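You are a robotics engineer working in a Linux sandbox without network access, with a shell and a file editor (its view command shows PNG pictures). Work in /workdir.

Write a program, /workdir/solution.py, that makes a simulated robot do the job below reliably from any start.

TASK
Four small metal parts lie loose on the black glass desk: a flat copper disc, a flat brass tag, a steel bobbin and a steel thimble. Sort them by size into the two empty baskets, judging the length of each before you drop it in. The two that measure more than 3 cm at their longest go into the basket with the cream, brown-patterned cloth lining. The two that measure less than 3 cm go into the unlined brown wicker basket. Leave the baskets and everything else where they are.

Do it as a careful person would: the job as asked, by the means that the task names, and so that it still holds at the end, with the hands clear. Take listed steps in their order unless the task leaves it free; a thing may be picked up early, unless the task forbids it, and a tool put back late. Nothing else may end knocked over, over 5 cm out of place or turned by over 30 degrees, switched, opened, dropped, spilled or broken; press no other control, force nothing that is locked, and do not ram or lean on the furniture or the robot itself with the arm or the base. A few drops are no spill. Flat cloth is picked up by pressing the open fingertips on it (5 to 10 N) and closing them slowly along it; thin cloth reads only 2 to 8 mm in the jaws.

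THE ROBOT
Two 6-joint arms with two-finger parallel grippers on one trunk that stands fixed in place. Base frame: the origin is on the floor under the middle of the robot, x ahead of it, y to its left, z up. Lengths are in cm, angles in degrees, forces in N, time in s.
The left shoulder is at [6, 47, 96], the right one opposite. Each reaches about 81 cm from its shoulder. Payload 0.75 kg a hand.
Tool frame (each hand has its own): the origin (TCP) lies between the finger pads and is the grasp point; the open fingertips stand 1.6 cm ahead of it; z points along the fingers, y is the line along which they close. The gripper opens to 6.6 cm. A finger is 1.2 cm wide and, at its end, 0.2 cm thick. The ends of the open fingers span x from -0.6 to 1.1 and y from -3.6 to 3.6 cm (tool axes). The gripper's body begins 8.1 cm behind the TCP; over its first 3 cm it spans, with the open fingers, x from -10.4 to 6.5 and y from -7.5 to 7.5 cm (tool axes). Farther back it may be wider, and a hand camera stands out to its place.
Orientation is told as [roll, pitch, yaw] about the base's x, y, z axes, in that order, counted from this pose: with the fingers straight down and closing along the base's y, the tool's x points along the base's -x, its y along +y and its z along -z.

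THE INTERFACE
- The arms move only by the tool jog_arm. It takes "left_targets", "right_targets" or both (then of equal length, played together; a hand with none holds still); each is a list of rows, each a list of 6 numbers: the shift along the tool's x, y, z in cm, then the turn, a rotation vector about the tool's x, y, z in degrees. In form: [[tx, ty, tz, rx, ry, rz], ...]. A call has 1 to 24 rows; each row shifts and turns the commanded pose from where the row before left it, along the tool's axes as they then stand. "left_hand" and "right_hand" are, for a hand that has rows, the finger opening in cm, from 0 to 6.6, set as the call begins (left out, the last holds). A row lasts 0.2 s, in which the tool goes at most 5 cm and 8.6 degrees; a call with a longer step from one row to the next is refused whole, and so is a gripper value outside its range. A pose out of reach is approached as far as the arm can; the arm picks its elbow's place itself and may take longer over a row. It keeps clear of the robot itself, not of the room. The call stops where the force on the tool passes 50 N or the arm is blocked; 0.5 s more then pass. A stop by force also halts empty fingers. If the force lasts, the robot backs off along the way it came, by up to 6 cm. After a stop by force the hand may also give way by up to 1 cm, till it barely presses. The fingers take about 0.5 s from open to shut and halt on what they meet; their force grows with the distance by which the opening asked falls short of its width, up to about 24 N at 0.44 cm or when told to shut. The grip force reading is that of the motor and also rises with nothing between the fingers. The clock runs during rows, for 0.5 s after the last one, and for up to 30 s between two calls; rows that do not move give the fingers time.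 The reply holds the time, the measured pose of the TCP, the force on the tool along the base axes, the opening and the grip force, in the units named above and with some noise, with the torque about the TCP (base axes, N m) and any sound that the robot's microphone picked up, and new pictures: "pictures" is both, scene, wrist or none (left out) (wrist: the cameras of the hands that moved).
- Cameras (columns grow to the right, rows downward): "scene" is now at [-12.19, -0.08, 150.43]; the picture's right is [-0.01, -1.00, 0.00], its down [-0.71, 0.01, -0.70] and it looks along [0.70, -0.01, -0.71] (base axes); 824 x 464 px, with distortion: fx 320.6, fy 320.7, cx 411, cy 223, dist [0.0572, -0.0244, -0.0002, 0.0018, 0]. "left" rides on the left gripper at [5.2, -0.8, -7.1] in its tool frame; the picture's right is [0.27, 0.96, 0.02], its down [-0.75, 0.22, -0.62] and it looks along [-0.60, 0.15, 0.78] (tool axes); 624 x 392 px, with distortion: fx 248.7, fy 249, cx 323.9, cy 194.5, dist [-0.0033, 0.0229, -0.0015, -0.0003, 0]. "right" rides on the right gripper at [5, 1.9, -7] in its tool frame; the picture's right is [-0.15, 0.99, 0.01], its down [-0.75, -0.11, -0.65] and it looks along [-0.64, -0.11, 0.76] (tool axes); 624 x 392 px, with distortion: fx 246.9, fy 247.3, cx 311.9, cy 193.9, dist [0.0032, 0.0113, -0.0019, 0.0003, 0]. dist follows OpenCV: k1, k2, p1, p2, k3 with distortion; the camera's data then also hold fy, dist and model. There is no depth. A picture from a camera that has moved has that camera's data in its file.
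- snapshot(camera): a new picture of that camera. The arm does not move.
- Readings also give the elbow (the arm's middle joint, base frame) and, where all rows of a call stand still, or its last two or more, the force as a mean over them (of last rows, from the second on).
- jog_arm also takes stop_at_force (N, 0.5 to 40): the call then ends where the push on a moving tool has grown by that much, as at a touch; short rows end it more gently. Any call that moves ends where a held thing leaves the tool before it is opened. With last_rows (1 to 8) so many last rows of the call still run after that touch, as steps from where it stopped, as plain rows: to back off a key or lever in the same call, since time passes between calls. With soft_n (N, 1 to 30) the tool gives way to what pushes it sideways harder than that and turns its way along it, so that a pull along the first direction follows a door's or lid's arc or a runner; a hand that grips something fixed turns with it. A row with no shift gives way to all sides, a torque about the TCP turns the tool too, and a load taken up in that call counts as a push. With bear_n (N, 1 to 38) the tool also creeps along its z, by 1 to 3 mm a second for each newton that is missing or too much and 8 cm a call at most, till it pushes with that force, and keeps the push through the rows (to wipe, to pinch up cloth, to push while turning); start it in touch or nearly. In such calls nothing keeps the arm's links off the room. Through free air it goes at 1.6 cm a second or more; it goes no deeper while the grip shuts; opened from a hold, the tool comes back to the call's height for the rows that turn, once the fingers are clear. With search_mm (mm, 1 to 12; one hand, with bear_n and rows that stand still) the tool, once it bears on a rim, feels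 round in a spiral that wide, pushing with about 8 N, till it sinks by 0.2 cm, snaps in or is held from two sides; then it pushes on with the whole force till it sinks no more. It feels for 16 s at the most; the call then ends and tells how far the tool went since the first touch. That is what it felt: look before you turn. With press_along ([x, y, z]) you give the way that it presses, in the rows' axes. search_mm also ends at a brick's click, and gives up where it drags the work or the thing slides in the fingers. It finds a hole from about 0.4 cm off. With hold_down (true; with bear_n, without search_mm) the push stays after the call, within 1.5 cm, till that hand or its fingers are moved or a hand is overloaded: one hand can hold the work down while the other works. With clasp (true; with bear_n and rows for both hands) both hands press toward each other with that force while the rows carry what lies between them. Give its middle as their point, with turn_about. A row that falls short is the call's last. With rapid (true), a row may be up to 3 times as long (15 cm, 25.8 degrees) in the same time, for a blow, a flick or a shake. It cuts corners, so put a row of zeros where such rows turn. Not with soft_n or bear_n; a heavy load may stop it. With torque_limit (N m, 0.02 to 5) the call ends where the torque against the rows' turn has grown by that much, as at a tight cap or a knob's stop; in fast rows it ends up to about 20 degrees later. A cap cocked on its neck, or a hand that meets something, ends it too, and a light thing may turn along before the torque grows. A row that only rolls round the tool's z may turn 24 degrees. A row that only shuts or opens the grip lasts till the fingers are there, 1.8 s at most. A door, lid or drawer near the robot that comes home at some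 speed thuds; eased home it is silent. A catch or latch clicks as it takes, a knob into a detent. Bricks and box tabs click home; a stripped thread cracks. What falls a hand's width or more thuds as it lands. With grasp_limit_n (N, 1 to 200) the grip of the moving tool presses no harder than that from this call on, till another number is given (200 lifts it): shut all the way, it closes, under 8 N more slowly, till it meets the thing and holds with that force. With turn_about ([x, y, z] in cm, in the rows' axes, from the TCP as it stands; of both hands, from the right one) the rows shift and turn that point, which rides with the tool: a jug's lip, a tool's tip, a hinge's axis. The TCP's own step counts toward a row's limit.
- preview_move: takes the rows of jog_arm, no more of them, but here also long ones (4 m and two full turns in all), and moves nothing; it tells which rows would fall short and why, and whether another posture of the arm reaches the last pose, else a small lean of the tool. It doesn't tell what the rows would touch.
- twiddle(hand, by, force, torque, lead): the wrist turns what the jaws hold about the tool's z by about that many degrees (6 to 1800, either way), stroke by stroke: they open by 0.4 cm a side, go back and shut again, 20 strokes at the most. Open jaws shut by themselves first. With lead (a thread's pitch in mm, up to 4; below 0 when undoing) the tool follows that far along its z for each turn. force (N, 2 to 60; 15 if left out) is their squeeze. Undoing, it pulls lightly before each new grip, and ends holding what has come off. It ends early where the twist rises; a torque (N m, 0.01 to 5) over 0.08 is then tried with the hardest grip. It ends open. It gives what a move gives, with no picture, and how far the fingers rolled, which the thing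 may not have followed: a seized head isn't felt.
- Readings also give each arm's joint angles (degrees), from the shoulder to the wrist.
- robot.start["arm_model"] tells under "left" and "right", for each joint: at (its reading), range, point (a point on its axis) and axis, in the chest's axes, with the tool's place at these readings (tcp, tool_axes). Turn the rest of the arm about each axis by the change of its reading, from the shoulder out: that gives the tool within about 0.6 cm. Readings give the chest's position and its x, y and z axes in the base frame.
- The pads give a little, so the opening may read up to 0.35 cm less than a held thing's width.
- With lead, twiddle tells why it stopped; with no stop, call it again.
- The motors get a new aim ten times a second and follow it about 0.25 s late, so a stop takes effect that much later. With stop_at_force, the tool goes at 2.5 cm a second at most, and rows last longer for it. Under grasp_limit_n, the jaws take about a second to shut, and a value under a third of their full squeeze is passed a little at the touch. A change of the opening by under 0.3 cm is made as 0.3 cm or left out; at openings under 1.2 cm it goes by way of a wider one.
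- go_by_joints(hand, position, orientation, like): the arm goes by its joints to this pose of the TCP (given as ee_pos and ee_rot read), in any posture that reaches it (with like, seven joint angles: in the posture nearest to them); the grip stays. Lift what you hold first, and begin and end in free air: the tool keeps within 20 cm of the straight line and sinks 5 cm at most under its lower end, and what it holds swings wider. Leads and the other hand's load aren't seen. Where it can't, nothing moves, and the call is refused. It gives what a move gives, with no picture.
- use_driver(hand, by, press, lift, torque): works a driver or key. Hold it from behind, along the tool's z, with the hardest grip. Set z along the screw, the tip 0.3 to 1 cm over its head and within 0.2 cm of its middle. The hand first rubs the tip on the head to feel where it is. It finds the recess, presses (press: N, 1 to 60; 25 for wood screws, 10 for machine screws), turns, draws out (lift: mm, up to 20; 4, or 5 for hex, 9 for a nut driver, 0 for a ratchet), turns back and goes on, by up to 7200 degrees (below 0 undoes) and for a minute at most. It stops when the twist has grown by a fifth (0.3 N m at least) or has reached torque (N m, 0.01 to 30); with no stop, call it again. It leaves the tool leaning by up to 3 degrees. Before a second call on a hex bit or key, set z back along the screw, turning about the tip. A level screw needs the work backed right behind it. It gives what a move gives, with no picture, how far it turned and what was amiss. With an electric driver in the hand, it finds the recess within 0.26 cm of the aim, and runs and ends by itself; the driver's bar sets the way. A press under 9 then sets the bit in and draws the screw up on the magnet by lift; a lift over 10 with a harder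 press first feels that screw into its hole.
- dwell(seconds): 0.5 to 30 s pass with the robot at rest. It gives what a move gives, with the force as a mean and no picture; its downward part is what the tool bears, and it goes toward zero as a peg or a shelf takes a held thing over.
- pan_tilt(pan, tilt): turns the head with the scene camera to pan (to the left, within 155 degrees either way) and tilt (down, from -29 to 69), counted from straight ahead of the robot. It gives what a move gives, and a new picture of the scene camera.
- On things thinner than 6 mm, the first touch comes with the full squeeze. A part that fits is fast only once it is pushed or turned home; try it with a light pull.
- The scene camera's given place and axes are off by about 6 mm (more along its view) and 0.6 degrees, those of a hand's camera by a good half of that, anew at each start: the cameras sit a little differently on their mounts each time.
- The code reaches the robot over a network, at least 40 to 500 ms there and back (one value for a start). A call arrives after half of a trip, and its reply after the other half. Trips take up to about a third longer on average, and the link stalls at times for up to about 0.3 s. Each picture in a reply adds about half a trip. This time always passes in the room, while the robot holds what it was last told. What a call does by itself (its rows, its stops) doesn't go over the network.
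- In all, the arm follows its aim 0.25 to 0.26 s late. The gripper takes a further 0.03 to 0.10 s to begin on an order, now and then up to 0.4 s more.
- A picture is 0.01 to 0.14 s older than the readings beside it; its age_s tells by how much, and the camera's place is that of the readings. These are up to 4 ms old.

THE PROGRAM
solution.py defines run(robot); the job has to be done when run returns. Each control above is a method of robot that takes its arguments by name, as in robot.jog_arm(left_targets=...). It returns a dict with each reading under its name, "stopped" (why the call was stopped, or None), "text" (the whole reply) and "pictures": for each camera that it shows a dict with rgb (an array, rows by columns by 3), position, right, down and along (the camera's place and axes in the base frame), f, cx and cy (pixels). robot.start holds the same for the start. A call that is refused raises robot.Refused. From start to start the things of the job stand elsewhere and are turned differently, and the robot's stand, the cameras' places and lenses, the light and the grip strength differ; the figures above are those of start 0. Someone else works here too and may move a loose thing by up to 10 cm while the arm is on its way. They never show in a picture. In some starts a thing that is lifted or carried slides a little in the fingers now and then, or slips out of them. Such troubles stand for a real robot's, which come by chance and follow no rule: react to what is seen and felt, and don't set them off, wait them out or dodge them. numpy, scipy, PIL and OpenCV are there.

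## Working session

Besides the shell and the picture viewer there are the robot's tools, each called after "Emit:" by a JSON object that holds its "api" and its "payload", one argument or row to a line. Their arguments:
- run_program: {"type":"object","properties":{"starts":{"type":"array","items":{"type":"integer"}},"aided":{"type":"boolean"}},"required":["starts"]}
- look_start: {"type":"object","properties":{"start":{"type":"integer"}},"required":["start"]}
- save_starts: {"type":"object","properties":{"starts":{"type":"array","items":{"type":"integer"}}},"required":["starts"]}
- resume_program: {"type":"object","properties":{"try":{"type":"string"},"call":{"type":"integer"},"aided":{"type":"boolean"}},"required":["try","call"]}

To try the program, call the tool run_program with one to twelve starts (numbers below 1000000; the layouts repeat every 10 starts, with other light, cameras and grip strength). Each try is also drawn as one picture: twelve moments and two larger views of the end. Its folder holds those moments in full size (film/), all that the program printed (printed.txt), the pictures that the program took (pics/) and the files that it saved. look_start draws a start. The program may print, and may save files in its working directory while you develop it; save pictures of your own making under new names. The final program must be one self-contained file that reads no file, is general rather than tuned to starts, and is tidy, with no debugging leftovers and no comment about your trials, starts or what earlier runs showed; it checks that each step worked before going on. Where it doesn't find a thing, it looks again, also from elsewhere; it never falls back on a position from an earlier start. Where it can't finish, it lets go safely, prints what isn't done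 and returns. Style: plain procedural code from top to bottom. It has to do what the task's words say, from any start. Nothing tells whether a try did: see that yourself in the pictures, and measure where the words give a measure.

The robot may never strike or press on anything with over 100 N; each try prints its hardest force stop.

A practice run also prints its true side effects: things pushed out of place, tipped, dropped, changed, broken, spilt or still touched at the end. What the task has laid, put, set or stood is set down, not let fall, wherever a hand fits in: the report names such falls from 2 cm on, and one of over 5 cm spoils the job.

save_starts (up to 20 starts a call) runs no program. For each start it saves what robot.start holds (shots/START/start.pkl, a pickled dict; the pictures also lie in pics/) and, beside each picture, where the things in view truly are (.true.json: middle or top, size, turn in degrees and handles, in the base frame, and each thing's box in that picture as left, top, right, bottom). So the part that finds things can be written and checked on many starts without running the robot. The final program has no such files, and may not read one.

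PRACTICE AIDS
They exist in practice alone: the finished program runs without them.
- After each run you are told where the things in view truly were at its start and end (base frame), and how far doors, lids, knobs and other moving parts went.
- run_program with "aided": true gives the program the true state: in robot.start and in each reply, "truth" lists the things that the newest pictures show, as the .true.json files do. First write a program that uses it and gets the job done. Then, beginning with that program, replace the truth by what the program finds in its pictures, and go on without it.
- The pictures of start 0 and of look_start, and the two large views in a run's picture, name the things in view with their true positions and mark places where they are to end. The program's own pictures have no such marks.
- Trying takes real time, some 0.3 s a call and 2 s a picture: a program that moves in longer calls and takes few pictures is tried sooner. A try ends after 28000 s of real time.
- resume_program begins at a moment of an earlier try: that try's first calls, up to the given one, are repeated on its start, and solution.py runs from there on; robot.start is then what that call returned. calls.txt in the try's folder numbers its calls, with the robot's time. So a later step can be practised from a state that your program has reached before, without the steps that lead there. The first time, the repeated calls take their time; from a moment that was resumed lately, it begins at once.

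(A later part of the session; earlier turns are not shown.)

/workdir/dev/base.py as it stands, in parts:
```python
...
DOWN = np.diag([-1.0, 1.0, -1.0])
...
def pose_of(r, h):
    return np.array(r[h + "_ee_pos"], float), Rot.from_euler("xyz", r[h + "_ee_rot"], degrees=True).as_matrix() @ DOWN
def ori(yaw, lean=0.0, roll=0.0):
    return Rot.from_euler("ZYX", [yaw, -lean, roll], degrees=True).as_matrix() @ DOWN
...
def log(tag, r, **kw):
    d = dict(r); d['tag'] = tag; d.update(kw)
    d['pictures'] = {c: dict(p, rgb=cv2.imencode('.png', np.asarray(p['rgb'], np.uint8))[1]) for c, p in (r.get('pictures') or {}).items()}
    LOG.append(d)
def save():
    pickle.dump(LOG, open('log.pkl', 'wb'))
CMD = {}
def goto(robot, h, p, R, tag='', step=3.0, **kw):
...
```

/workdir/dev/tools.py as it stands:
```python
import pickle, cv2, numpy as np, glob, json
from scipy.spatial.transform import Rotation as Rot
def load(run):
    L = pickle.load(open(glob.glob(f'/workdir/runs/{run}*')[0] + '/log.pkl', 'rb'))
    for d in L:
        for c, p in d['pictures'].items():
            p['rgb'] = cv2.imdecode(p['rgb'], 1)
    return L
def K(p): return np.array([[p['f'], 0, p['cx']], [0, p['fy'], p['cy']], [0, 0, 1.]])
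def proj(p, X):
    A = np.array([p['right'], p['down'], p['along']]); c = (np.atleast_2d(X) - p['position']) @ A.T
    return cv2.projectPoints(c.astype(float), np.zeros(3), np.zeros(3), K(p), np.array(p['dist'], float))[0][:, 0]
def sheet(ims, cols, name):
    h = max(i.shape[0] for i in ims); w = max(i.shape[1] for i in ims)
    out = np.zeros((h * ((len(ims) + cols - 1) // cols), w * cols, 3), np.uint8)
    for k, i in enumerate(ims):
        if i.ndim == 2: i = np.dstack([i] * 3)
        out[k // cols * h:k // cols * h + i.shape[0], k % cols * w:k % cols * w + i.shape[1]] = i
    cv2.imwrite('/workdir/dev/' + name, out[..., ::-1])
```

View /workdir/dev/a.png

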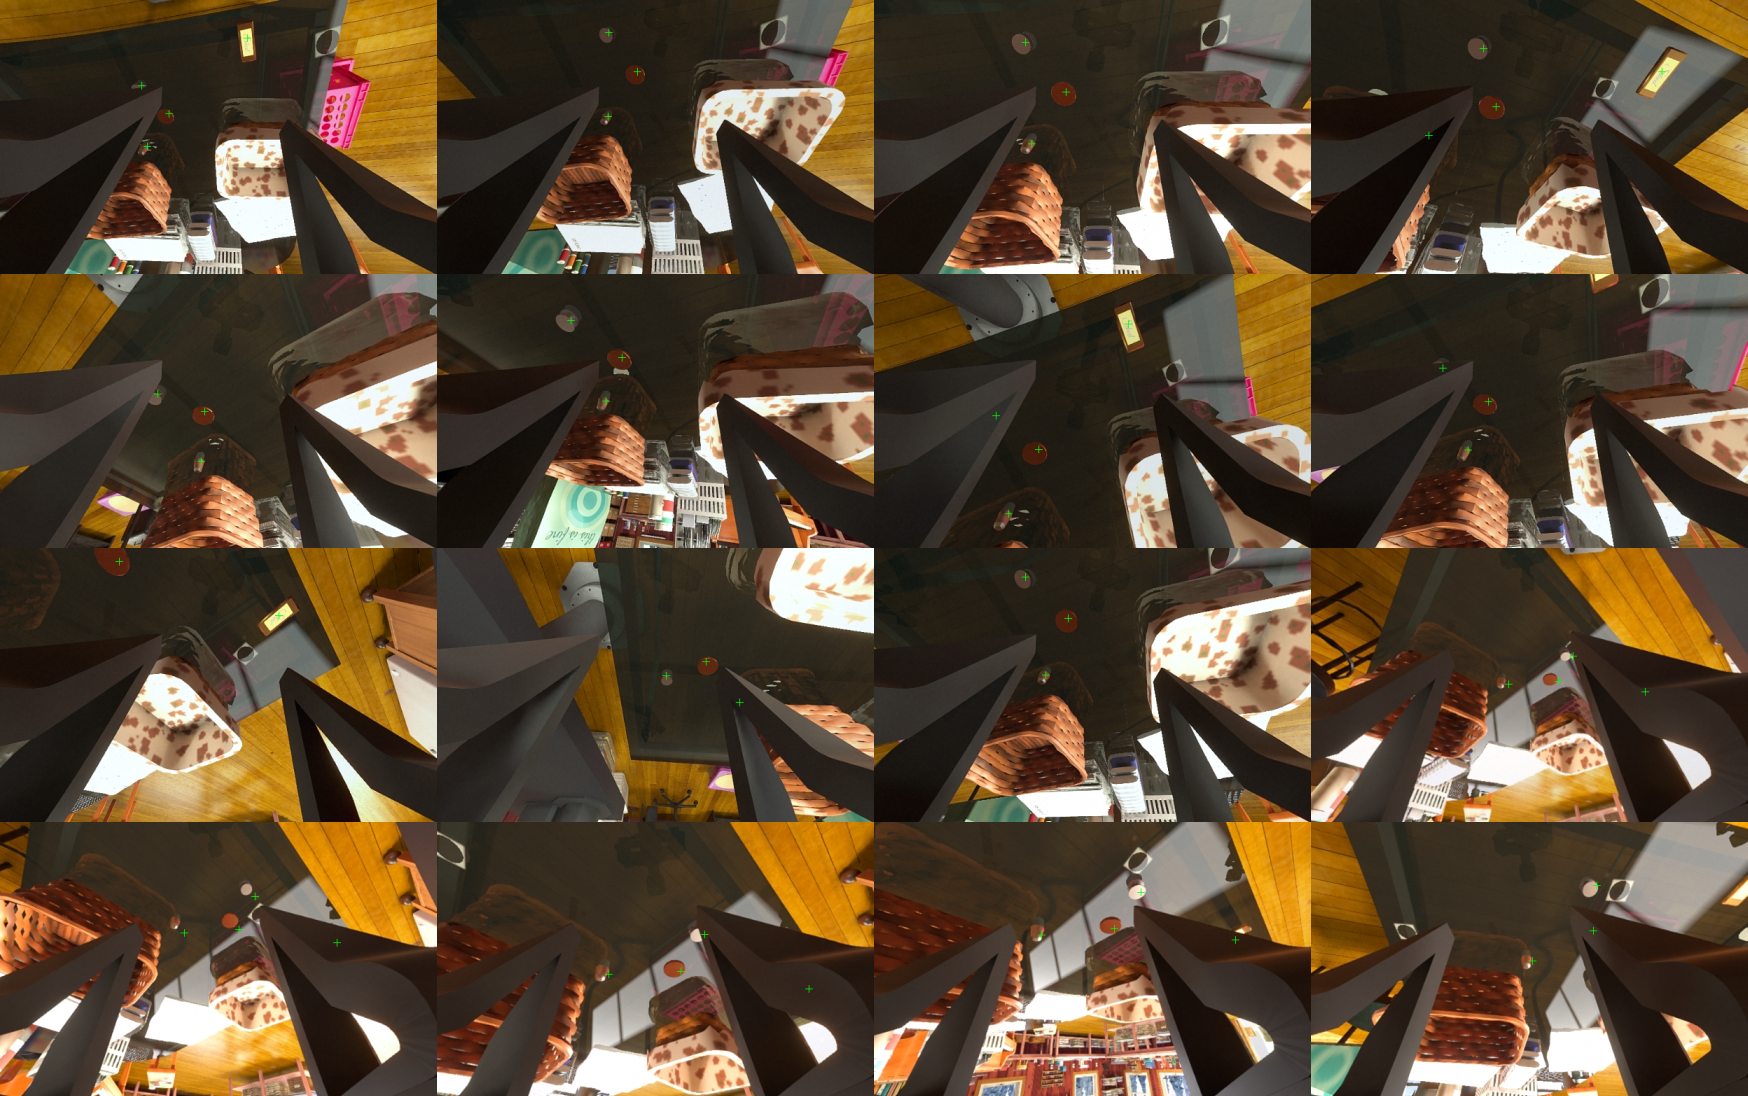

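```bash
cd /workdir; cat > dev/e2.py <<'EOF'
def run(robot):
    s = robot.start; log('start', s)
    for h in ('left', 'right'): CMD[h] = pose_of(s, h)
    cam = s['pictures']['scene']['position']
    c = np.array([30, 3, 115.]); v = c - cam; v /= np.linalg.norm(v)
    z = np.array([0, -1., 0]); z -= v * (z @ v); z /= np.linalg.norm(z)
    u = np.cross(z, v)
    if u[2] > 0: u = -u
    for x, w in ((u, 6.6), (v, 6.6), (v, 2.0)):
        R = np.array([x, np.cross(z, x), z]).T
        goto(robot, 'left', c + 7 * z, R, 'shape', pictures='both', left_hand=w)
    r = goto(robot, 'left', c + 7 * z, R, 'shape', pictures='both', left_hand=0)
    save()
EOF
cat dev/base.py dev/e2.py > solution.py
```

```text
(no output)
```

Emit:
{"api": "run_program", "payload": {
  "starts": [11],
  "aided": true
}}

```text
start 11: the program ran to its end; ended at 12 s after 4 calls; force stops 0; side effects: none; picture: runs/003_start11/film.png
truly, at the start (base frame, cm): thimble middle [61.7, 3.8, 79.6], turned -70.0 degrees; wicker basket middle [62.4, -15.2, 84.5], turned -19.0 degrees; steel bobbin middle [49.1, 4.8, 79.1], turned -12.0 degrees; brass fob middle [42.7, 17.2, 78.7], turned 88.0 degrees; lined basket middle [77.3, 28.8, 83.0], turned -178.0 degrees; copper disc middle [50.2, 21.5, 78.7], turned 42.0 degrees
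truly, at the end (base frame, cm): thimble middle [61.7, 3.8, 79.6], turned -70.0 degrees; wicker basket middle [62.4, -15.2, 84.5], turned -19.0 degrees; steel bobbin middle [49.1, 4.8, 79.1], turned -12.0 degrees; brass fob middle [42.7, 17.2, 78.7], turned 88.0 degrees; lined basket middle [77.3, 28.8, 83.0], turned -178.0 degrees; copper disc middle [50.2, 21.5, 78.7], turned 42.0 degrees
shape left t 3.7 cmd [ 30.47  -3.97 114.61] err [0.03 0.14 0.1 ] rot [ 0.3 -0.5  0.5] F [-5.7, 8.3, 0.0] w 6.6 None
shape left t 7.8 cmd [ 30.47  -3.97 114.61] err [-0.12  0.09  0.17] rot [-0.1 -0.4  0. ] F [-2.9, 3.1, 1.1] w 6.6 None
shape left t 9.7 cmd [ 30.47  -3.97 114.61] err [-0.13  0.09  0.16] rot [-0.1 -0.5  0. ] F [-3.3, 3.4, 1.6] w 2.05 None
shape left t 11.5 cmd [ 30.47  -3.97 114.61] err [-0.19  0.09  0.05] rot [ 0.3 -0.5 -0.2] F [-6.7, 8.9, -1.8] w 0.0 None
```

```bash
cd /workdir/dev; python3 -c "
from tools import *
from base import pose_of
L=load('003')
ims=[]
for k,d in enumerate(L[1:4]):
    p=d['pictures']['scene']; q,R=pose_of(d,'left')
    a=R[:,0] if k==0 else R[:,1]
    S=20
    zz,aa=np.meshgrid(np.arange(-26,4,1/S),np.arange(-13,11,1/S))
    X=q+zz[...,None]*R[:,2]+aa[...,None]*a
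    u=proj(p,X.reshape(-1,3)).reshape(*zz.shape,2).astype(np.float32)
    im=cv2.remap(p['rgb'],u,None,cv2.INTER_CUBIC); im=(255*(im/255.)**.55).astype(np.uint8)
    for z in range(-26,4,2):
        for x in range(-12,11,2): cv2.circle(im,((z+26)*S,(x+13)*S),3 if z%10==0 and x%10==0 else 1,(0,255,0),-1)
    ims.append(im)
for d in L[2:5]: ims.append(d['pictures']['left']['rgb'][:,:600])
sheet(ims,3,'a.png')
"
```

```text
(no output)
```

View /workdir/dev/a.png

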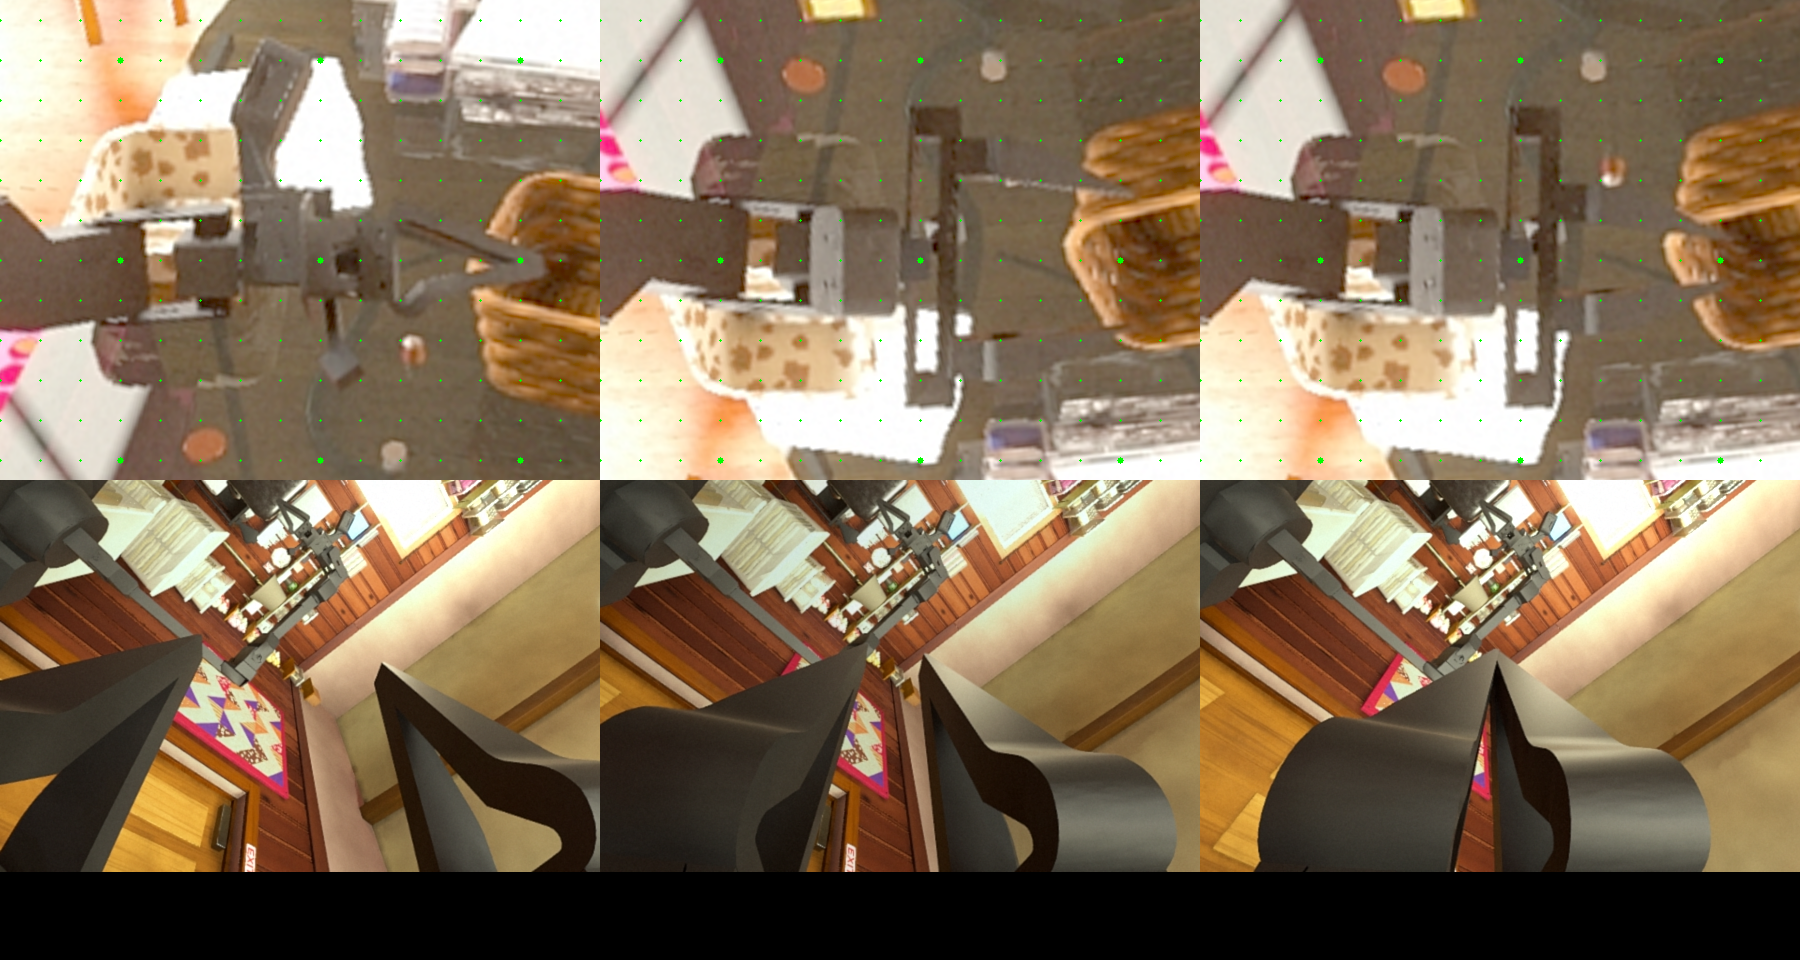

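```bash
cd /workdir/dev; cat > plan.py <<'EOF'
SHOULDER = {"left": np.array([6.0, 47.0, 96.0]), "right": np.array([6.0, -47.0, 96.0])}
UP = np.array([0.0, 0.0, 1.0])
WRIST_BACK = 20.0
REACH = 59.0
TIP = np.array([0.2, 0.0, 1.6])

def hand_points(opening):
    w = opening / 2
    pts = []
    for z, x0, x1, y in ((1.6, -0.4, 0.9, w + 0.3), (0.3, -0.7, 1.1, w + 0.7), (-1, -0.9, 1.2, w + 1.1), (-2.3, -1.2, 1.3, w + 1.5), (-3.6, -1.5, 1.6, w + 1.8),
                         (-5, -1.8, 2.6, w + 2.3), (-6.5, -2.2, 2.7, w + 2.8)):
        pts += [(x, s * y, z) for x in (x0, x1) for s in (-1, 0, 1)]
    for x0, x1, y, z0, z1 in ((-3.2, 2.2, 7.5, -10.8, -8.1), (3.5, 6.6, 2.8, -10, -7.2), (-10.8, -3, 2.7, -14.5, -10.4), (-3.6, 3.2, 3, -23, -11)):
        grid = [np.linspace(a, b, int(np.ceil((b - a) / 1.9)) + 1) for a, b in ((x0, x1), (-y, y), (z0, z1))]
        pts += [(a, b, c) for a in grid[0] for b in grid[1] for c in grid[2] if (a in (x0, x1)) + (abs(b) == y) + (c in (z0, z1)) * 1 >= 2]
    return np.array(pts)

def rim_distance(b, xy):
    c, s = np.cos(b['yaw']), np.sin(b['yaw'])
    d = xy - b['centre']
    u = np.abs(d[..., 0] * c + d[..., 1] * s) - b['half'][0] + b['corner']
    v = np.abs(d[..., 1] * c - d[..., 0] * s) - b['half'][1] + b['corner']
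    return np.hypot(np.maximum(u, 0), np.maximum(v, 0)) + np.minimum(np.maximum(u, v), 0) - b['corner']

def wall_gap(b, P, desk):
    d = rim_distance(b, P[..., :2])
    over = P[..., 2] - desk - b['height']
    side = np.maximum(d, -d - 1.3 + 0.17 * np.minimum(over, 0))
    return np.hypot(np.maximum(side, 0), np.maximum(over, 0)) + np.minimum(np.maximum(side, over), 0)

def wrist_angles(h, p, R):
    w = p - WRIST_BACK * R[..., 2] - SHOULDER[h]
    d = np.linalg.norm(w, axis=-1)
    az = np.arctan2(w[..., 1], w[..., 0])
    el = np.arcsin(w[..., 2] / d) - np.arccos(np.clip((d * d + 30.0 ** 2 - 30.6 ** 2) / (2 * d * 30.0), -1, 1))
    fore = np.stack([np.cos(az) * np.cos(el), np.sin(az) * np.cos(el), np.sin(el)], -1)
    side = np.stack([-np.sin(az), np.cos(az), 0 * az], -1)
    hinge = np.cross(fore, R[..., 2])
    bend = np.arctan2(np.linalg.norm(hinge, axis=-1), (fore * R[..., 2]).sum(-1))
    twist = np.arctan2((np.cross(side, hinge) * fore).sum(-1), (side * hinge).sum(-1))
    roll = np.arctan2((np.cross(hinge, R[..., 1]) * R[..., 2]).sum(-1), (hinge * R[..., 1]).sum(-1))
    return d, np.degrees(twist), np.degrees(bend), np.degrees(roll)

def orientations(h, xy, leans, sides, rolls):
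    az = np.degrees(np.arctan2(*(xy[:2] - SHOULDER[h][:2])[::-1]))
    g = np.array([(s, l, r) for l in leans for s in (sides if l else [0]) for r in rolls], float)
    R = Rot.from_euler("ZYZ", np.c_[az + g[:, 0], -g[:, 1], g[:, 2]], degrees=True).as_matrix() @ DOWN
    return R, g
def basket_from_truth(t):
    return dict(centre=np.array(t['centre'][:2]), yaw=np.radians(t['yaw']), half=np.array(t['size'][:2]) / 2, height=t['size'][2], corner=3.0)
EOF
cat > t1.py <<'EOF'
exec(open('base.py').read()); exec(open('plan.py').read())
import json
for s in range(10):
    T={t['name']:t for t in json.load(open(f'../shots/{s}/pics/000_scene.true.json'))['things']}
    desk=T['thimble']['foot_top_z'][0]
    B=[basket_from_truth(T[n]) for n in ('wicker basket','lined basket')]
    for n in ('thimble','copper disc','brass fob','steel bobbin'):
        c=np.array(T[n]['centre']); o=4.5 if n in('thimble','steel bobbin') else 6.0
        H=hand_points(o)
        for h in SHOULDER:
            R,g=orientations(h,c,range(0,51,5),range(-180,180,15),range(-180,180,15))
            tilt=np.abs(R[:,2,1])
            p=np.r_[c[:2],desk+.4]-R@TIP+UP*(tilt*o/2)[:,None]
            d,tw,be,ro=wrist_angles(h,p,R)
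            ok=(d<REACH)&(abs(ro)<168)&(be<120)&(tilt<(0.45 if n=='thimble' else .01))
            if n=='brass fob':
                a=np.radians(T[n]['yaw']); ok&=abs(R[:,:2,1]@[np.cos(a),np.sin(a)])<.14
            if not ok.any(): continue
            R,g,p,tilt=R[ok],g[ok],p[ok],tilt[ok]
            P=p[:,None]+np.einsum('nij,kj->nki',R,H)
            gap=np.min([wall_gap(b,P,desk).min(1) for b in B]+[P[:,H[:,2]<-6,2].min(1)-desk],0)
            sc=np.minimum(gap,2.5)-g[:,1]*.02-tilt*2
            i=sc.argmax()
            if g[i,1]>0 or gap[i]<2.5: print(s,n,h,'side,lean,roll',g[i],'gap %.1f tilt %.0f'%(gap[i],np.degrees(np.arcsin(tilt[i]))))
    for b,n in zip(B,('wicker','lined')):
        H=hand_points(3.2 if n=='wicker' else 4.6)
        for h in SHOULDER:
            R0,g0=orientations(h,b['centre'],range(0,61,10),range(-30,31,30),range(-180,180,15))
            best=[]
            for dx in range(-6,7,2):
              for dy in range(-6,7,2):
                xy=b['centre']+[dx,dy]
                if rim_distance(b,xy)>-4.5: continue
                for z in (1.5,2.5,3.5,4.5,5.5):
                    p=np.r_[xy,desk+z]-R0@TIP
                    d,tw,be,ro=wrist_angles(h,p,R0); ok=(d<REACH)&(abs(ro)<168)
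                    if not ok.any(): continue
                    P=p[ok][:,None]+np.einsum('nij,kj->nki',R0[ok],H)
                    gap=wall_gap(b,P,desk).min(1); i=gap.argmax(); best.append((z,gap[i],dx,dy,g0[ok][i]))
            if best: print('   ',s,n,h,[('%.1f:%.1f'%m[:2],m[2],m[3],m[4].astype(int).tolist()) for z in (1.5,2.5,3.5,4.5) for m in [max([q for q in best if q[0]==z],key=lambda q:q[1])]])
EOF
time python3 t1.py
```

```text
0 thimble left side,lean,roll [30. 30.  0.] gap 2.5 tilt 0
0 thimble right side,lean,roll [-45.  35.   0.] gap 2.3 tilt 0
0 copper disc right side,lean,roll [ -15.   30. -180.] gap 5.3 tilt 0
0 steel bobbin right side,lean,roll [ -15.   10. -180.] gap 8.0 tilt 0
    0 wicker left [('1.5:-1.2', -4, 6, [0, 60, 60]), ('2.5:-1.1', -4, 6, [0, 60, -90]), ('3.5:-0.9', -4, 6, [0, 60, 105]), ('4.5:-0.8', -4, 6, [0, 60, 105])]
    0 wicker right [('1.5:-0.3', -2, -6, [-30, 20, 0]), ('2.5:-0.2', 0, -6, [-30, 30, -90]), ('3.5:-0.1', 0, -6, [-30, 30, -90]), ('4.5:0.4', -2, -4, [0, 20, 165])]
    0 lined left [('1.5:2.8', -2, 0, [0, 0, -165]), ('2.5:3.3', 2, 0, [0, 10, 165]), ('3.5:4.0', 2, 0, [0, 10, -165]), ('4.5:4.8', 0, 0, [0, 0, 0])]
1 thimble left side,lean,roll [-15.  35.   0.] gap 2.9 tilt 0
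1 thimble right side,lean,roll [   0.   50. -165.] gap -1.0 tilt 11
1 steel bobbin left side,lean,roll [ -30.    5. -180.] gap 3.9 tilt 0
1 steel bobbin right side,lean,roll [ -15.   25. -180.] gap 4.4 tilt 0
    1 wicker right [('1.5:1.4', 6, 4, [0, 40, -45]), ('2.5:1.5', 6, 4, [0, 40, -45]), ('3.5:1.7', 6, 4, [0, 40, -45]), ('4.5:1.9', 4, 2, [0, 30, -45])]
    1 lined left [('1.5:-0.5', -4, 2, [30, 40, -180]), ('2.5:-0.3', -4, 2, [0, 30, -15]), ('3.5:-0.0', -4, 0, [0, 30, -165]), ('4.5:0.3', -4, 2, [0, 30, -165])]
2 thimble left side,lean,roll [ 15.  35. -45.] gap 0.9 tilt 24
2 brass fob left side,lean,roll [  60.   10. -180.] gap 3.1 tilt 0
2 brass fob right side,lean,roll [ -30.   10. -180.] gap 2.9 tilt 0
2 steel bobbin left side,lean,roll [ -30.   20. -180.] gap 4.3 tilt 0
    2 wicker left [('1.5:-1.0', -4, 2, [0, 60, 75]), ('2.5:-0.8', 0, 6, [0, 60, -45]), ('3.5:-0.8', 0, 6, [0, 60, -45]), ('4.5:-0.7', -2, 6, [0, 60, -45])]
    2 wicker right [('1.5:-0.5', 0, -6, [0, 20, -105]), ('2.5:-0.3', 0, -6, [0, 20, -135]), ('3.5:-0.1', 4, 6, [0, 50, -30]), ('4.5:0.4', -2, -2, [0, 20, 165])]
    2 lined left [('1.5:1.6', -2, 2, [-30, 10, -180]), ('2.5:2.6', -2, 2, [-30, 10, -180]), ('3.5:3.3', -2, 2, [-30, 10, -180]), ('4.5:3.5', -2, 2, [0, 10, 150])]
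3 thimble left side,lean,roll [  45.   35. -180.] gap -0.6 tilt 0
3 brass fob right side,lean,roll [ -30.   30. -180.] gap 5.3 tilt 0
3 steel bobbin right side,lean,roll [-15.  50.   0.] gap 1.2 tilt 0
    3 wicker right [('1.5:1.0', 6, 4, [0, 40, -45]), ('2.5:1.2', 6, 2, [0, 40, -60]), ('3.5:1.5', 4, 0, [0, 30, 0]), ('4.5:1.8', -2, -4, [30, 10, -180])]
    3 lined left [('1.5:2.6', -2, 0, [0, 0, -165]), ('2.5:3.1', -2, 0, [0, 0, -165]), ('3.5:3.9', 2, 0, [0, 10, 105]), ('4.5:4.2', 0, 0, [-30, 10, 135])]
4 thimble left side,lean,roll [30. 45. 30.] gap 2.5 tilt 21
4 copper disc left side,lean,roll [ -30.   20. -180.] gap 4.2 tilt 0
4 copper disc right side,lean,roll [ -45.   35. -180.] gap 2.7 tilt 0
    4 wicker right [('1.5:1.8', 2, 2, [0, 20, 45]), ('2.5:2.3', 2, 2, [0, 20, 60]), ('3.5:2.4', 2, 2, [0, 20, 60]), ('4.5:2.5', 4, 4, [0, 30, 60])]
    4 lined left [('1.5:-0.0', 6, -4, [0, 60, -60]), ('2.5:0.4', -2, -2, [0, 30, -165]), ('3.5:0.9', -2, 2, [30, 30, -180]), ('4.5:1.6', -2, 2, [30, 30, -180])]
5 thimble left side,lean,roll [ 0. 35.  0.] gap 3.9 tilt 0
5 copper disc left side,lean,roll [-30.  30.   0.] gap 2.9 tilt 0
5 steel bobbin right side,lean,roll [ -45.   10. -180.] gap 8.0 tilt 0
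    5 wicker right [('1.5:-0.7', -4, -2, [30, 40, 15]), ('2.5:-0.7', -4, -2, [30, 40, 15]), ('3.5:-0.6', -6, -2, [30, 40, -15]), ('4.5:-0.4', -6, -2, [30, 40, -15])]
    5 lined left [('1.5:0.4', 6, -2, [0, 50, -15]), ('2.5:0.6', 6, -2, [0, 50, -15]), ('3.5:1.1', -2, 0, [30, 30, -180]), ('4.5:2.0', 0, -2, [0, 30, -165])]
    6 wicker left [('1.5:1.4', 2, -4, [-30, 30, -45]), ('2.5:1.5', 2, -4, [-30, 30, -45]), ('3.5:1.8', 4, 2, [30, 30, 75]), ('4.5:2.7', 4, -4, [0, 30, -75])]
    6 lined left [('1.5:1.8', -2, 0, [-30, 10, -180]), ('2.5:2.5', -2, 0, [-30, 10, -180]), ('3.5:3.2', -2, 0, [-30, 10, -165]), ('4.5:3.6', -2, 0, [-30, 10, -165])]
7 thimble left side,lean,roll [60.  5.  0.] gap 3.1 tilt 0
7 copper disc right side,lean,roll [ -15.   30. -180.] gap 5.3 tilt 0
7 brass fob right side,lean,roll [ -30.   15. -180.] gap 7.0 tilt 0
7 steel bobbin left side,lean,roll [ 0. 25.  0.] gap 3.6 tilt 0
7 steel bobbin right side,lean,roll [-90.  15.   0.] gap 2.6 tilt 0
    7 wicker left [('1.5:-1.2', -2, 4, [0, 60, 150]), ('2.5:-0.9', -4, 2, [0, 60, -165]), ('3.5:-0.9', -4, 2, [0, 60, -150]), ('4.5:-0.9', -4, 2, [0, 60, 105])]
    7 wicker right [('1.5:1.6', 0, 4, [30, 20, 60]), ('2.5:2.0', 6, 0, [-30, 30, -60]), ('3.5:2.4', 2, 4, [0, 20, 90]), ('4.5:2.7', -4, -2, [0, 0, -165])]
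    7 lined left [('1.5:2.8', 2, 0, [30, 10, -135]), ('2.5:3.5', 2, 0, [30, 10, -135]), ('3.5:4.0', 2, 0, [30, 10, -150]), ('4.5:4.9', 0, 0, [0, 0, -120])]
8 thimble left side,lean,roll [ 15.  30. 120.] gap 2.0 tilt 26
8 copper disc left side,lean,roll [30. 30.  0.] gap 2.5 tilt 0
8 brass fob left side,lean,roll [  0.   0. 120.] gap 0.5 tilt 0
8 steel bobbin right side,lean,roll [ -45.   10. -180.] gap 7.8 tilt 0Traceback (most recent call last):
  File "/workdir/dev/t1.py", line 40, in <module>
    if best: print('   ',s,n,h,[('%.1f:%.1f'%m[:2],m[2],m[3],m[4].astype(int).tolist()) for z in (1.5,2.5,3.5,4.5) for m in [max([q for q in best if q[0]==z],key=lambda q:q[1])]])
                                                                                                                             ~~~^^^^^^^^^^^^^^^^^^^^^^^^^^^^^^^^^^^^^^^^^^^^^^^^
ValueError: max() iterable argument is empty

real	0m12.591s
user	0m12.649s
sys	0m0.123s
```

```bash
cd /workdir; cat > dev/e3.py <<'EOF'
def run(robot):
    s = robot.start; log('start', s)
    T = {t['name']: t for t in s['truth']}
    for h in ('left', 'right'): CMD[h] = pose_of(s, h)
    goto(robot, 'left', [23, 64, 115], ori(45), 'park')
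    goto(robot, 'right', [23, -64, 115], ori(-45), 'park')
    r = robot.pan_tilt(pan=5, tilt=45); log('scene', r)
    T.update({t['name']: t for t in r['truth']})
    desk = T['lined basket']['foot_top_z'][0]
    h = 'left'
    for n, drop in (('copper disc', 2), ('brass fob', 5)):
        c = np.array(T[n]['centre']); c[2] = desk
        d = c - SHOULDER[h]; az = np.degrees(np.arctan2(d[1], d[0]))
        lean = np.degrees(np.arcsin(max(0, np.hypot(*d[:2]) - 57) / 21.6))
        R = ori(az, lean)
        if n == 'brass fob': R = ori(az + (T[n]['yaw'] - az + 90) % 180 - 90)
        p = c - R @ TIP
        back = -np.r_[d[:2], 0] / np.hypot(*d[:2])
        goto(robot, h, p + UP * 15 + back * 3, R, 'view', pictures='wrist', left_hand=6.6)
        goto(robot, h, p + UP * 7, R, 'view', pictures='wrist')
        r = goto(robot, h, p + UP * 2, R, 'view', pictures='wrist', left_hand=5.6)
        for z in np.arange(0.6, -2.5, -0.4):
            r = goto(robot, h, p + UP * z, R, 'down %.1f -> %.2f' % (z, r[h + '_ee_pos'][2] - p[2]))
        r = goto(robot, h, *CMD[h], 'touch', pictures='wrist')
        r = goto(robot, h, *CMD[h], 'shut', pictures='wrist', left_hand=0)
        r = goto(robot, h, p + UP * 15 + back * 3, R, 'lift', pictures='wrist')
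        b = np.array(T['lined basket']['centre']); b[2] = desk
        d = b - SHOULDER[h]; az = np.degrees(np.arctan2(d[1], d[0])); back = -np.r_[d[:2], 0] / np.hypot(*d[:2])
        R = ori(az); p = b - R @ TIP + back * max(0, np.hypot(*d[:2]) - 58)
        goto(robot, h, p + UP * 14 + back * 2, R, 'over', pictures='both')
        goto(robot, h, p + UP * drop, R, 'in', pictures='both')
        r = goto(robot, h, *CMD[h], 'open', left_hand=5); print(r['text'][-200:])
        goto(robot, h, p + UP * 14 + back * 2, R, 'out', pictures='both')
    save()
EOF
cat dev/base.py dev/plan.py dev/e3.py > solution.py
```

```text
(no output)
```

Emit:
{"api": "run_program", "payload": {
  "starts": [0,7,3],
  "aided": true
}}

```text
start 0: the program ran to its end; ended at 66 s after 39 calls; force stops 1, the hardest at 60 N; side effects: none; picture: runs/004_start0/film.png
truly, at the start (base frame, cm): thimble middle [53.8, -1.1, 79.3], turned 122.0 degrees; wicker basket middle [66.0, -12.0, 83.9], turned 179.0 degrees; steel bobbin middle [39.0, 6.1, 78.7], turned 23.0 degrees; brass fob middle [35.9, 28.4, 78.3], turned -2.0 degrees; lined basket middle [60.0, 28.3, 82.4], turned -103.0 degrees; copper disc middle [46.4, 8.4, 78.3], turned -78.0 degrees
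truly, at the end (base frame, cm): thimble middle [53.8, -1.1, 79.3], turned 122.0 degrees; wicker basket middle [66.0, -12.0, 83.9], turned 179.0 degrees; steel bobbin middle [39.0, 6.1, 78.7], turned 23.0 degrees; brass fob middle [58.7, 26.3, 79.0], turned 2.0 degrees; lined basket middle [60.0, 28.3, 82.4], turned -103.0 degrees; copper disc middle [59.6, 28.4, 78.7], turned -60.0 degrees; white cloth middle [94.2, 28.8, 77.3], its own corners [[107.4, 38.7, 66.0], [74.5, 41.0, 75.3], [80.6, 10.0, 78.2], [114.3, 16.7, 78.2]], 83% lying open
0.1  0.6 -0.1] F [13.3, -7.4, -0.7] w 6.61 None
view left t 41.6 cmd [36.1  28.39 86.7 ] err [ 0.06 -0.2   0.47] rot [-0.6 -0.4 -0.1] F [-3.2, 2.3, 4.7] w 6.61 None
view left t 43.0 cmd [36.1  28.39 81.7 ] err [ 0.35 -0.38  0.62] rot [-0.7 -0.7 -0. ] F [3.4, -0.6, 6.7] w 5.6 None
down 0.6 -> 2.62 left t 44.2 cmd [36.1  28.39 80.3 ] err [ 0.36 -0.38  0.62] rot [-0.7 -0.6 -0. ] F [3.5, -1.4, 5.8] w 5.6 None
down 0.2 -> 1.22 left t 45.3 cmd [36.1  28.39 79.9 ] err [ 0.33 -0.4   0.59] rot [-0.7 -0.7 -0.1] F [2.7, -1.3, 7.0] w 5.6 None
down -0.2 -> 0.79 left t 46.4 cmd [36.1  28.39 79.5 ] err [ 0.33 -0.42  0.59] rot [-0.7 -0.7 -0.1] F [1.8, -1.2, 5.9] w 5.6 None
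down -0.6 -> 0.39 left t 47.5 cmd [36.1  28.39 79.1 ] err [ 0.33 -0.4   0.63] rot [-0.7 -0.7 -0.1] F [1.2, -1.1, 10.1] w 5.6 None
down -1.0 -> 0.03 left t 48.5 cmd [36.1  28.39 78.7 ] err [ 0.36 -0.42  1.01] rot [-0.7 -0.8  0.1] F [-0.9, -1.3, 20.4] w 5.65 None
down -1.4 -> 0.01 left t 49.8 cmd [36.1  28.39 78.3 ] err [ 0.38 -0.44  1.4 ] rot [-0.8 -0.9  0.1] F [-0.8, 0.5, 34.5] w 5.71 None
down -1.8 -> 0.00 left t 50.9 cmd [36.1  28.39 77.9 ] err [ 0.4  -0.46  1.79] rot [-0.8 -1.   0.2] F [-2.7, 1.4, 41.4] w 5.74 None
down -2.2 -> -0.01 left t 52.0 cmd [36.1  28.39 77.5 ] err [ 0.38 -0.43  2.24] rot [-0.7 -1.   0.7] F [2.4, -0.9, 4.0] w 5.63 stopped in row 2 (left hand): the force on the tool passed its limit at 60 N (the readings are from after the stop); the commanded pose is now the measured one
touch left t 53.1 cmd [36.1  28.39 77.5 ] err [ 0.38 -0.43  2.24] rot [-0.7 -1.   0.7] F [-2.0, 1.9, 4.9] w 5.63 None
shut left t 54.5 cmd [36.1  28.39 77.5 ] err [ 0.44 -0.44  2.24] rot [-0.7 -1.3  0.2] F [3.2, -1.7, 3.8] w 2.52 None
lift left t 56.6 cmd [33.55 29.98 94.7 ] err [-0.16 -0.09  1.1 ] rot [-0.2  0.   0.2] F [0.2, -0.5, -9.3] w 2.52 None
over left t 59.4 cmd [58.3  28.89 93.7 ] err [ 0.03 -0.29  2.63] rot [-1.2 -0.8  0.3] F [-30.3, 8.8, -7.6] w 2.52 None
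in left t 61.3 cmd [60.19 28.23 84.7 ] err [ 0.33 -0.27  3.16] rot [-1.3 -1.3  0.4] F [5.0, -2.1, 5.8] w 2.52 None
open left t 63.6 cmd [60.19 28.23 84.7 ] err [ 0.32 -0.24  3.13] rot [-1.1 -1.2  0.4] F [-0.2, 0.7, -0.9] w 5.02 None
ut the tool's z of: [170.0, -170.0]
chest position: [0.0, -0.01, 96.01]
chest axes: [[1.0, 0.0, 0.0], [0.0, 1.0, 0.0], [0.0, 0.0, 1.0]]
head pan, tilt: [4.9, 45.0]
stops so far: 1, the hardest at 60 N
out left t 65.3 cmd [58.3  28.89 93.7 ] err [ 0.01 -0.17  0.26] rot [-0.3  1.2  0.3] F [-2.6, -0.2, -8.5] w 5.02 None

start 7: the program ran to its end; ended at 67 s after 39 calls; force stops 0; side effects: none; picture: runs/004_start7/film.png
truly, at the start (base frame, cm): thimble middle [55.9, 14.4, 79.5], turned -99.0 degrees; wicker basket middle [59.1, -15.1, 84.2], turned -62.0 degrees; steel bobbin middle [39.4, -12.0, 79.1], turned -1.0 degrees; brass fob middle [43.1, 3.5, 78.7], turned 22.0 degrees; lined basket middle [60.9, 32.2, 82.7], turned 137.0 degrees; copper disc middle [40.5, 13.0, 78.6], turned 51.0 degrees
truly, at the end (base frame, cm): thimble middle [55.9, 14.4, 79.5], turned -99.0 degrees; wicker basket middle [59.1, -15.1, 84.2], turned -62.0 degrees; steel bobbin middle [39.4, -12.0, 79.1], turned -1.0 degrees; brass fob middle [46.5, -2.7, 78.7], turned 22.0 degrees; lined basket middle [60.9, 32.2, 82.7], turned 137.0 degrees; copper disc middle [60.7, 32.2, 79.0], turned 88.0 degrees; white cloth middle [97.4, 33.6, 77.6], its own corners [[109.5, 45.0, 66.3], [76.5, 43.7, 75.6], [86.0, 13.5, 78.5], [118.8, 23.8, 78.5]], 83% lying open
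.67 94.1 ] err [-0.18 -0.06 -2.38] rot [ 0.2  2.6 -0.1] F [0.1, 0.0, -8.2] w 4.97 None
view left t 42.0 cmd [41.34  5.86 95.1 ] err [0.1  0.08 0.1 ] rot [-0.2  0.  -0.1] F [-16.6, 20.5, -5.2] w 6.57 None
view left t 43.5 cmd [43.29  3.57 87.1 ] err [0.   0.11 0.15] rot [ 0.   0.2 -0. ] F [-18.3, 20.4, -1.7] w 6.57 None
view left t 44.8 cmd [43.29  3.57 82.1 ] err [ 0.22 -0.16  0.58] rot [-0.5 -0.4 -0.1] F [2.5, -2.1, 5.7] w 5.57 None
down 0.6 -> 2.58 left t 45.9 cmd [43.29  3.57 80.7 ] err [ 0.17 -0.14  0.57] rot [-0.5 -0.4 -0.1] F [3.4, -3.6, 5.0] w 5.57 None
down 0.2 -> 1.17 left t 46.9 cmd [43.29  3.57 80.3 ] err [ 0.19 -0.17  0.63] rot [-0.5 -0.4 -0.1] F [3.8, -3.3, 5.9] w 5.57 None
down -0.2 -> 0.83 left t 47.9 cmd [43.29  3.57 79.9 ] err [ 0.22 -0.18  0.62] rot [-0.5 -0.4 -0.1] F [3.8, -2.4, 5.0] w 5.57 None
down -0.6 -> 0.42 left t 49.0 cmd [43.29  3.57 79.5 ] err [ 0.22 -0.2   0.78] rot [-0.6 -0.4 -0.1] F [3.8, -3.5, 8.4] w 5.54 None
down -1.0 -> 0.18 left t 50.0 cmd [43.29  3.57 79.1 ] err [ 0.25 -0.24  1.15] rot [-0.8 -0.5 -0.1] F [9.5, -11.0, 13.6] w 5.45 None
down -1.4 -> 0.15 left t 51.0 cmd [43.29  3.57 78.7 ] err [ 0.26 -0.28  1.54] rot [-0.8 -0.7 -0.1] F [9.5, -9.7, 18.2] w 5.42 None
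down -1.8 -> 0.14 left t 52.0 cmd [43.29  3.57 78.3 ] err [ 0.29 -0.4   1.96] rot [-1.1 -0.9 -0.1] F [6.7, -7.1, 19.7] w 5.67 None
down -2.2 -> 0.16 left t 53.0 cmd [43.29  3.57 77.9 ] err [ 0.3  -0.42  2.36] rot [-1.1 -0.9 -0.1] F [2.3, -2.0, 23.5] w 5.71 None
touch left t 54.1 cmd [43.29  3.57 77.9 ] err [ 0.3  -0.42  2.36] rot [-1.1 -0.9 -0.1] F [2.3, -2.3, 23.1] w 5.71 None
shut left t 55.6 cmd [43.29  3.57 77.9 ] err [ 0.34 -0.24  2.35] rot [-0.8 -1.  -0.4] F [-10.6, 12.3, 22.4] w 0.0 None
lift left t 57.7 cmd [41.34  5.86 95.1 ] err [ 0.02  0.14 -2.11] rot [ 1.8  1.3 -0. ] F [0.7, 0.0, -7.5] w 0.0 None
over left t 60.8 cmd [59.16 32.67 94.1 ] err [-0.06 -0.08  0.03] rot [-0.4  0.3  0.2] F [-27.4, 6.1, -6.6] w 0.0 None
in left t 62.6 cmd [61.09 32.15 85.1 ] err [-0.23 -0.05  0.  ] rot [-0.3  0.9  0.2] F [-24.4, 6.3, 1.5] w 0.0 None
open left t 65.0 cmd [61.09 32.15 85.1 ] err [-0.23 -0.05  0.01] rot [-0.3  0.9  0.2] F [-8.1, 1.8, -1.8] w 4.98 None
, 126.22]
left joints allow a turn about the tool's z of: [170.0, -170.0]
chest position: [0.0, 0.03, 96.03]
chest axes: [[1.0, 0.0, 0.0], [0.0, 1.0, 0.0], [0.0, 0.0, 1.0]]
head pan, tilt: [4.9, 44.9]
out left t 66.6 cmd [59.16 32.67 94.1 ] err [-0.1  -0.07 -2.24] rot [0.2 2.5 0.2] F [0.1, 1.0, -8.0] w 4.98 None

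start 3: the program ran to its end; ended at 64 s after 39 calls; force stops 0; side effects: none; picture: runs/004_start3/film.png
truly, at the start (base frame, cm): thimble middle [66.4, 18.6, 80.0], turned 118.0 degrees; wicker basket middle [63.3, -15.7, 84.6], turned -21.0 degrees; steel bobbin middle [41.1, 18.5, 79.4], turned -54.0 degrees; brass fob middle [44.8, 8.9, 79.0], turned 22.0 degrees; lined basket middle [63.9, 30.4, 83.1], turned 2.0 degrees; copper disc middle [47.3, 32.8, 78.9], turned 114.0 degrees
truly, at the end (base frame, cm): thimble middle [66.4, 18.6, 80.0], turned 118.0 degrees; wicker basket middle [63.3, -15.7, 84.6], turned -21.0 degrees; steel bobbin middle [41.1, 18.5, 79.4], turned -54.0 degrees; brass fob middle [61.9, 34.1, 79.4], turned 4.0 degrees; lined basket middle [63.9, 30.4, 83.1], turned 2.0 degrees; copper disc middle [61.1, 30.9, 79.3], turned 118.0 degrees; white cloth middle [100.4, 24.8, 77.9], its own corners [[113.9, 34.4, 66.6], [81.1, 37.7, 75.9], [86.2, 6.4, 78.8], [120.1, 12.1, 78.8]], 83% lying open
 39.8 cmd [42.84 11.08 95.4 ] err [-0.05 -0.16 -0.66] rot [ 1.2  0.8 -0.1] F [0.3, 0.9, -6.8] w 6.6 None
view left t 41.3 cmd [44.99  8.97 87.4 ] err [-0.45  0.12  1.28] rot [ 0.2 -0.2 -0.1] F [-16.5, 17.8, -0.7] w 6.6 None
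view left t 42.6 cmd [44.99  8.97 82.4 ] err [-0.11 -0.21  1.56] rot [-0.5 -0.9 -0.2] F [3.8, -3.8, 6.2] w 5.61 None
down 0.6 -> 3.56 left t 43.7 cmd [44.99  8.97 81.  ] err [-0.19 -0.1   1.47] rot [-0.4 -0.8 -0.2] F [1.7, -1.9, 4.3] w 5.61 None
down 0.2 -> 2.07 left t 44.7 cmd [44.99  8.97 80.6 ] err [-0.15 -0.17  1.54] rot [-0.5 -0.9 -0.2] F [2.1, -4.0, 6.1] w 5.61 None
down -0.2 -> 1.74 left t 45.8 cmd [44.99  8.97 80.2 ] err [-0.19 -0.12  1.4 ] rot [-0.2 -0.6 -0.2] F [-6.7, 4.2, 4.3] w 5.61 None
down -0.6 -> 1.20 left t 46.8 cmd [44.99  8.97 79.8 ] err [-0.17 -0.17  1.47] rot [-0.3 -0.7 -0.2] F [-3.3, 2.4, 4.6] w 5.61 None
down -1.0 -> 0.87 left t 47.8 cmd [44.99  8.97 79.4 ] err [-0.07 -0.23  1.54] rot [-0.4 -0.8 -0.2] F [1.6, -2.5, 4.6] w 5.61 None
down -1.4 -> 0.54 left t 48.9 cmd [44.99  8.97 79.  ] err [-0.11 -0.19  1.5 ] rot [-0.3 -0.7 -0.2] F [-4.1, 2.6, 6.4] w 5.58 None
down -1.8 -> 0.10 left t 49.9 cmd [44.99  8.97 78.6 ] err [-0.05 -0.26  1.89] rot [-0.4 -0.8 -0.4] F [2.2, -2.5, 9.4] w 5.54 None
down -2.2 -> 0.09 left t 50.9 cmd [44.99  8.97 78.2 ] err [-0.04 -0.28  2.29] rot [-0.5 -0.9 -0.4] F [-6.8, 7.5, 12.6] w 5.51 None
touch left t 51.9 cmd [44.99  8.97 78.2 ] err [-0.04 -0.28  2.29] rot [-0.5 -0.9 -0.4] F [-7.6, 7.4, 12.9] w 5.51 None
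shut left t 53.2 cmd [44.99  8.97 78.2 ] err [ 0.07 -0.42  2.27] rot [-0.8 -1.2 -0.2] F [-15.2, 12.9, 10.8] w 2.48 None
lift left t 55.3 cmd [42.84 11.08 95.4 ] err [-0.3   0.06 -1.13] rot [ 1.6  1.3 -0.2] F [-2.5, 1.2, -10.1] w 2.48 None
over left t 58.3 cmd [60.02 31.51 94.4 ] err [-0.21 -0.3   1.1 ] rot [-0.2 -0.   0.2] F [24.2, -8.6, 6.2] w 0.0 stopped in row 10 (left hand): the held thing left the tool; the commanded pose is now the measured one
in left t 60.0 cmd [61.95 30.96 85.4 ] err [ 0.05 -0.39  2.53] rot [-0.6 -1.5  0.2] F [7.7, -2.3, 6.4] w 0.0 None
open left t 62.2 cmd [61.95 30.96 85.4 ] err [ 0.06 -0.39  2.53] rot [-0.6 -1.5  0.2] F [-1.8, 0.8, 0.0] w 4.96 None
 126.29]
left joints allow a turn about the tool's z of: [170.0, -170.0]
chest position: [0.01, -0.01, 96.0]
chest axes: [[1.0, 0.0, 0.0], [0.0, 1.0, 0.0], [0.0, 0.0, 1.0]]
head pan, tilt: [5.0, 45.0]
out left t 63.9 cmd [60.02 31.51 94.4 ] err [-0.37 -0.31 -0.41] rot [0.1 1.4 0.2] F [-2.4, 0.0, -9.5] w 4.96 None
```

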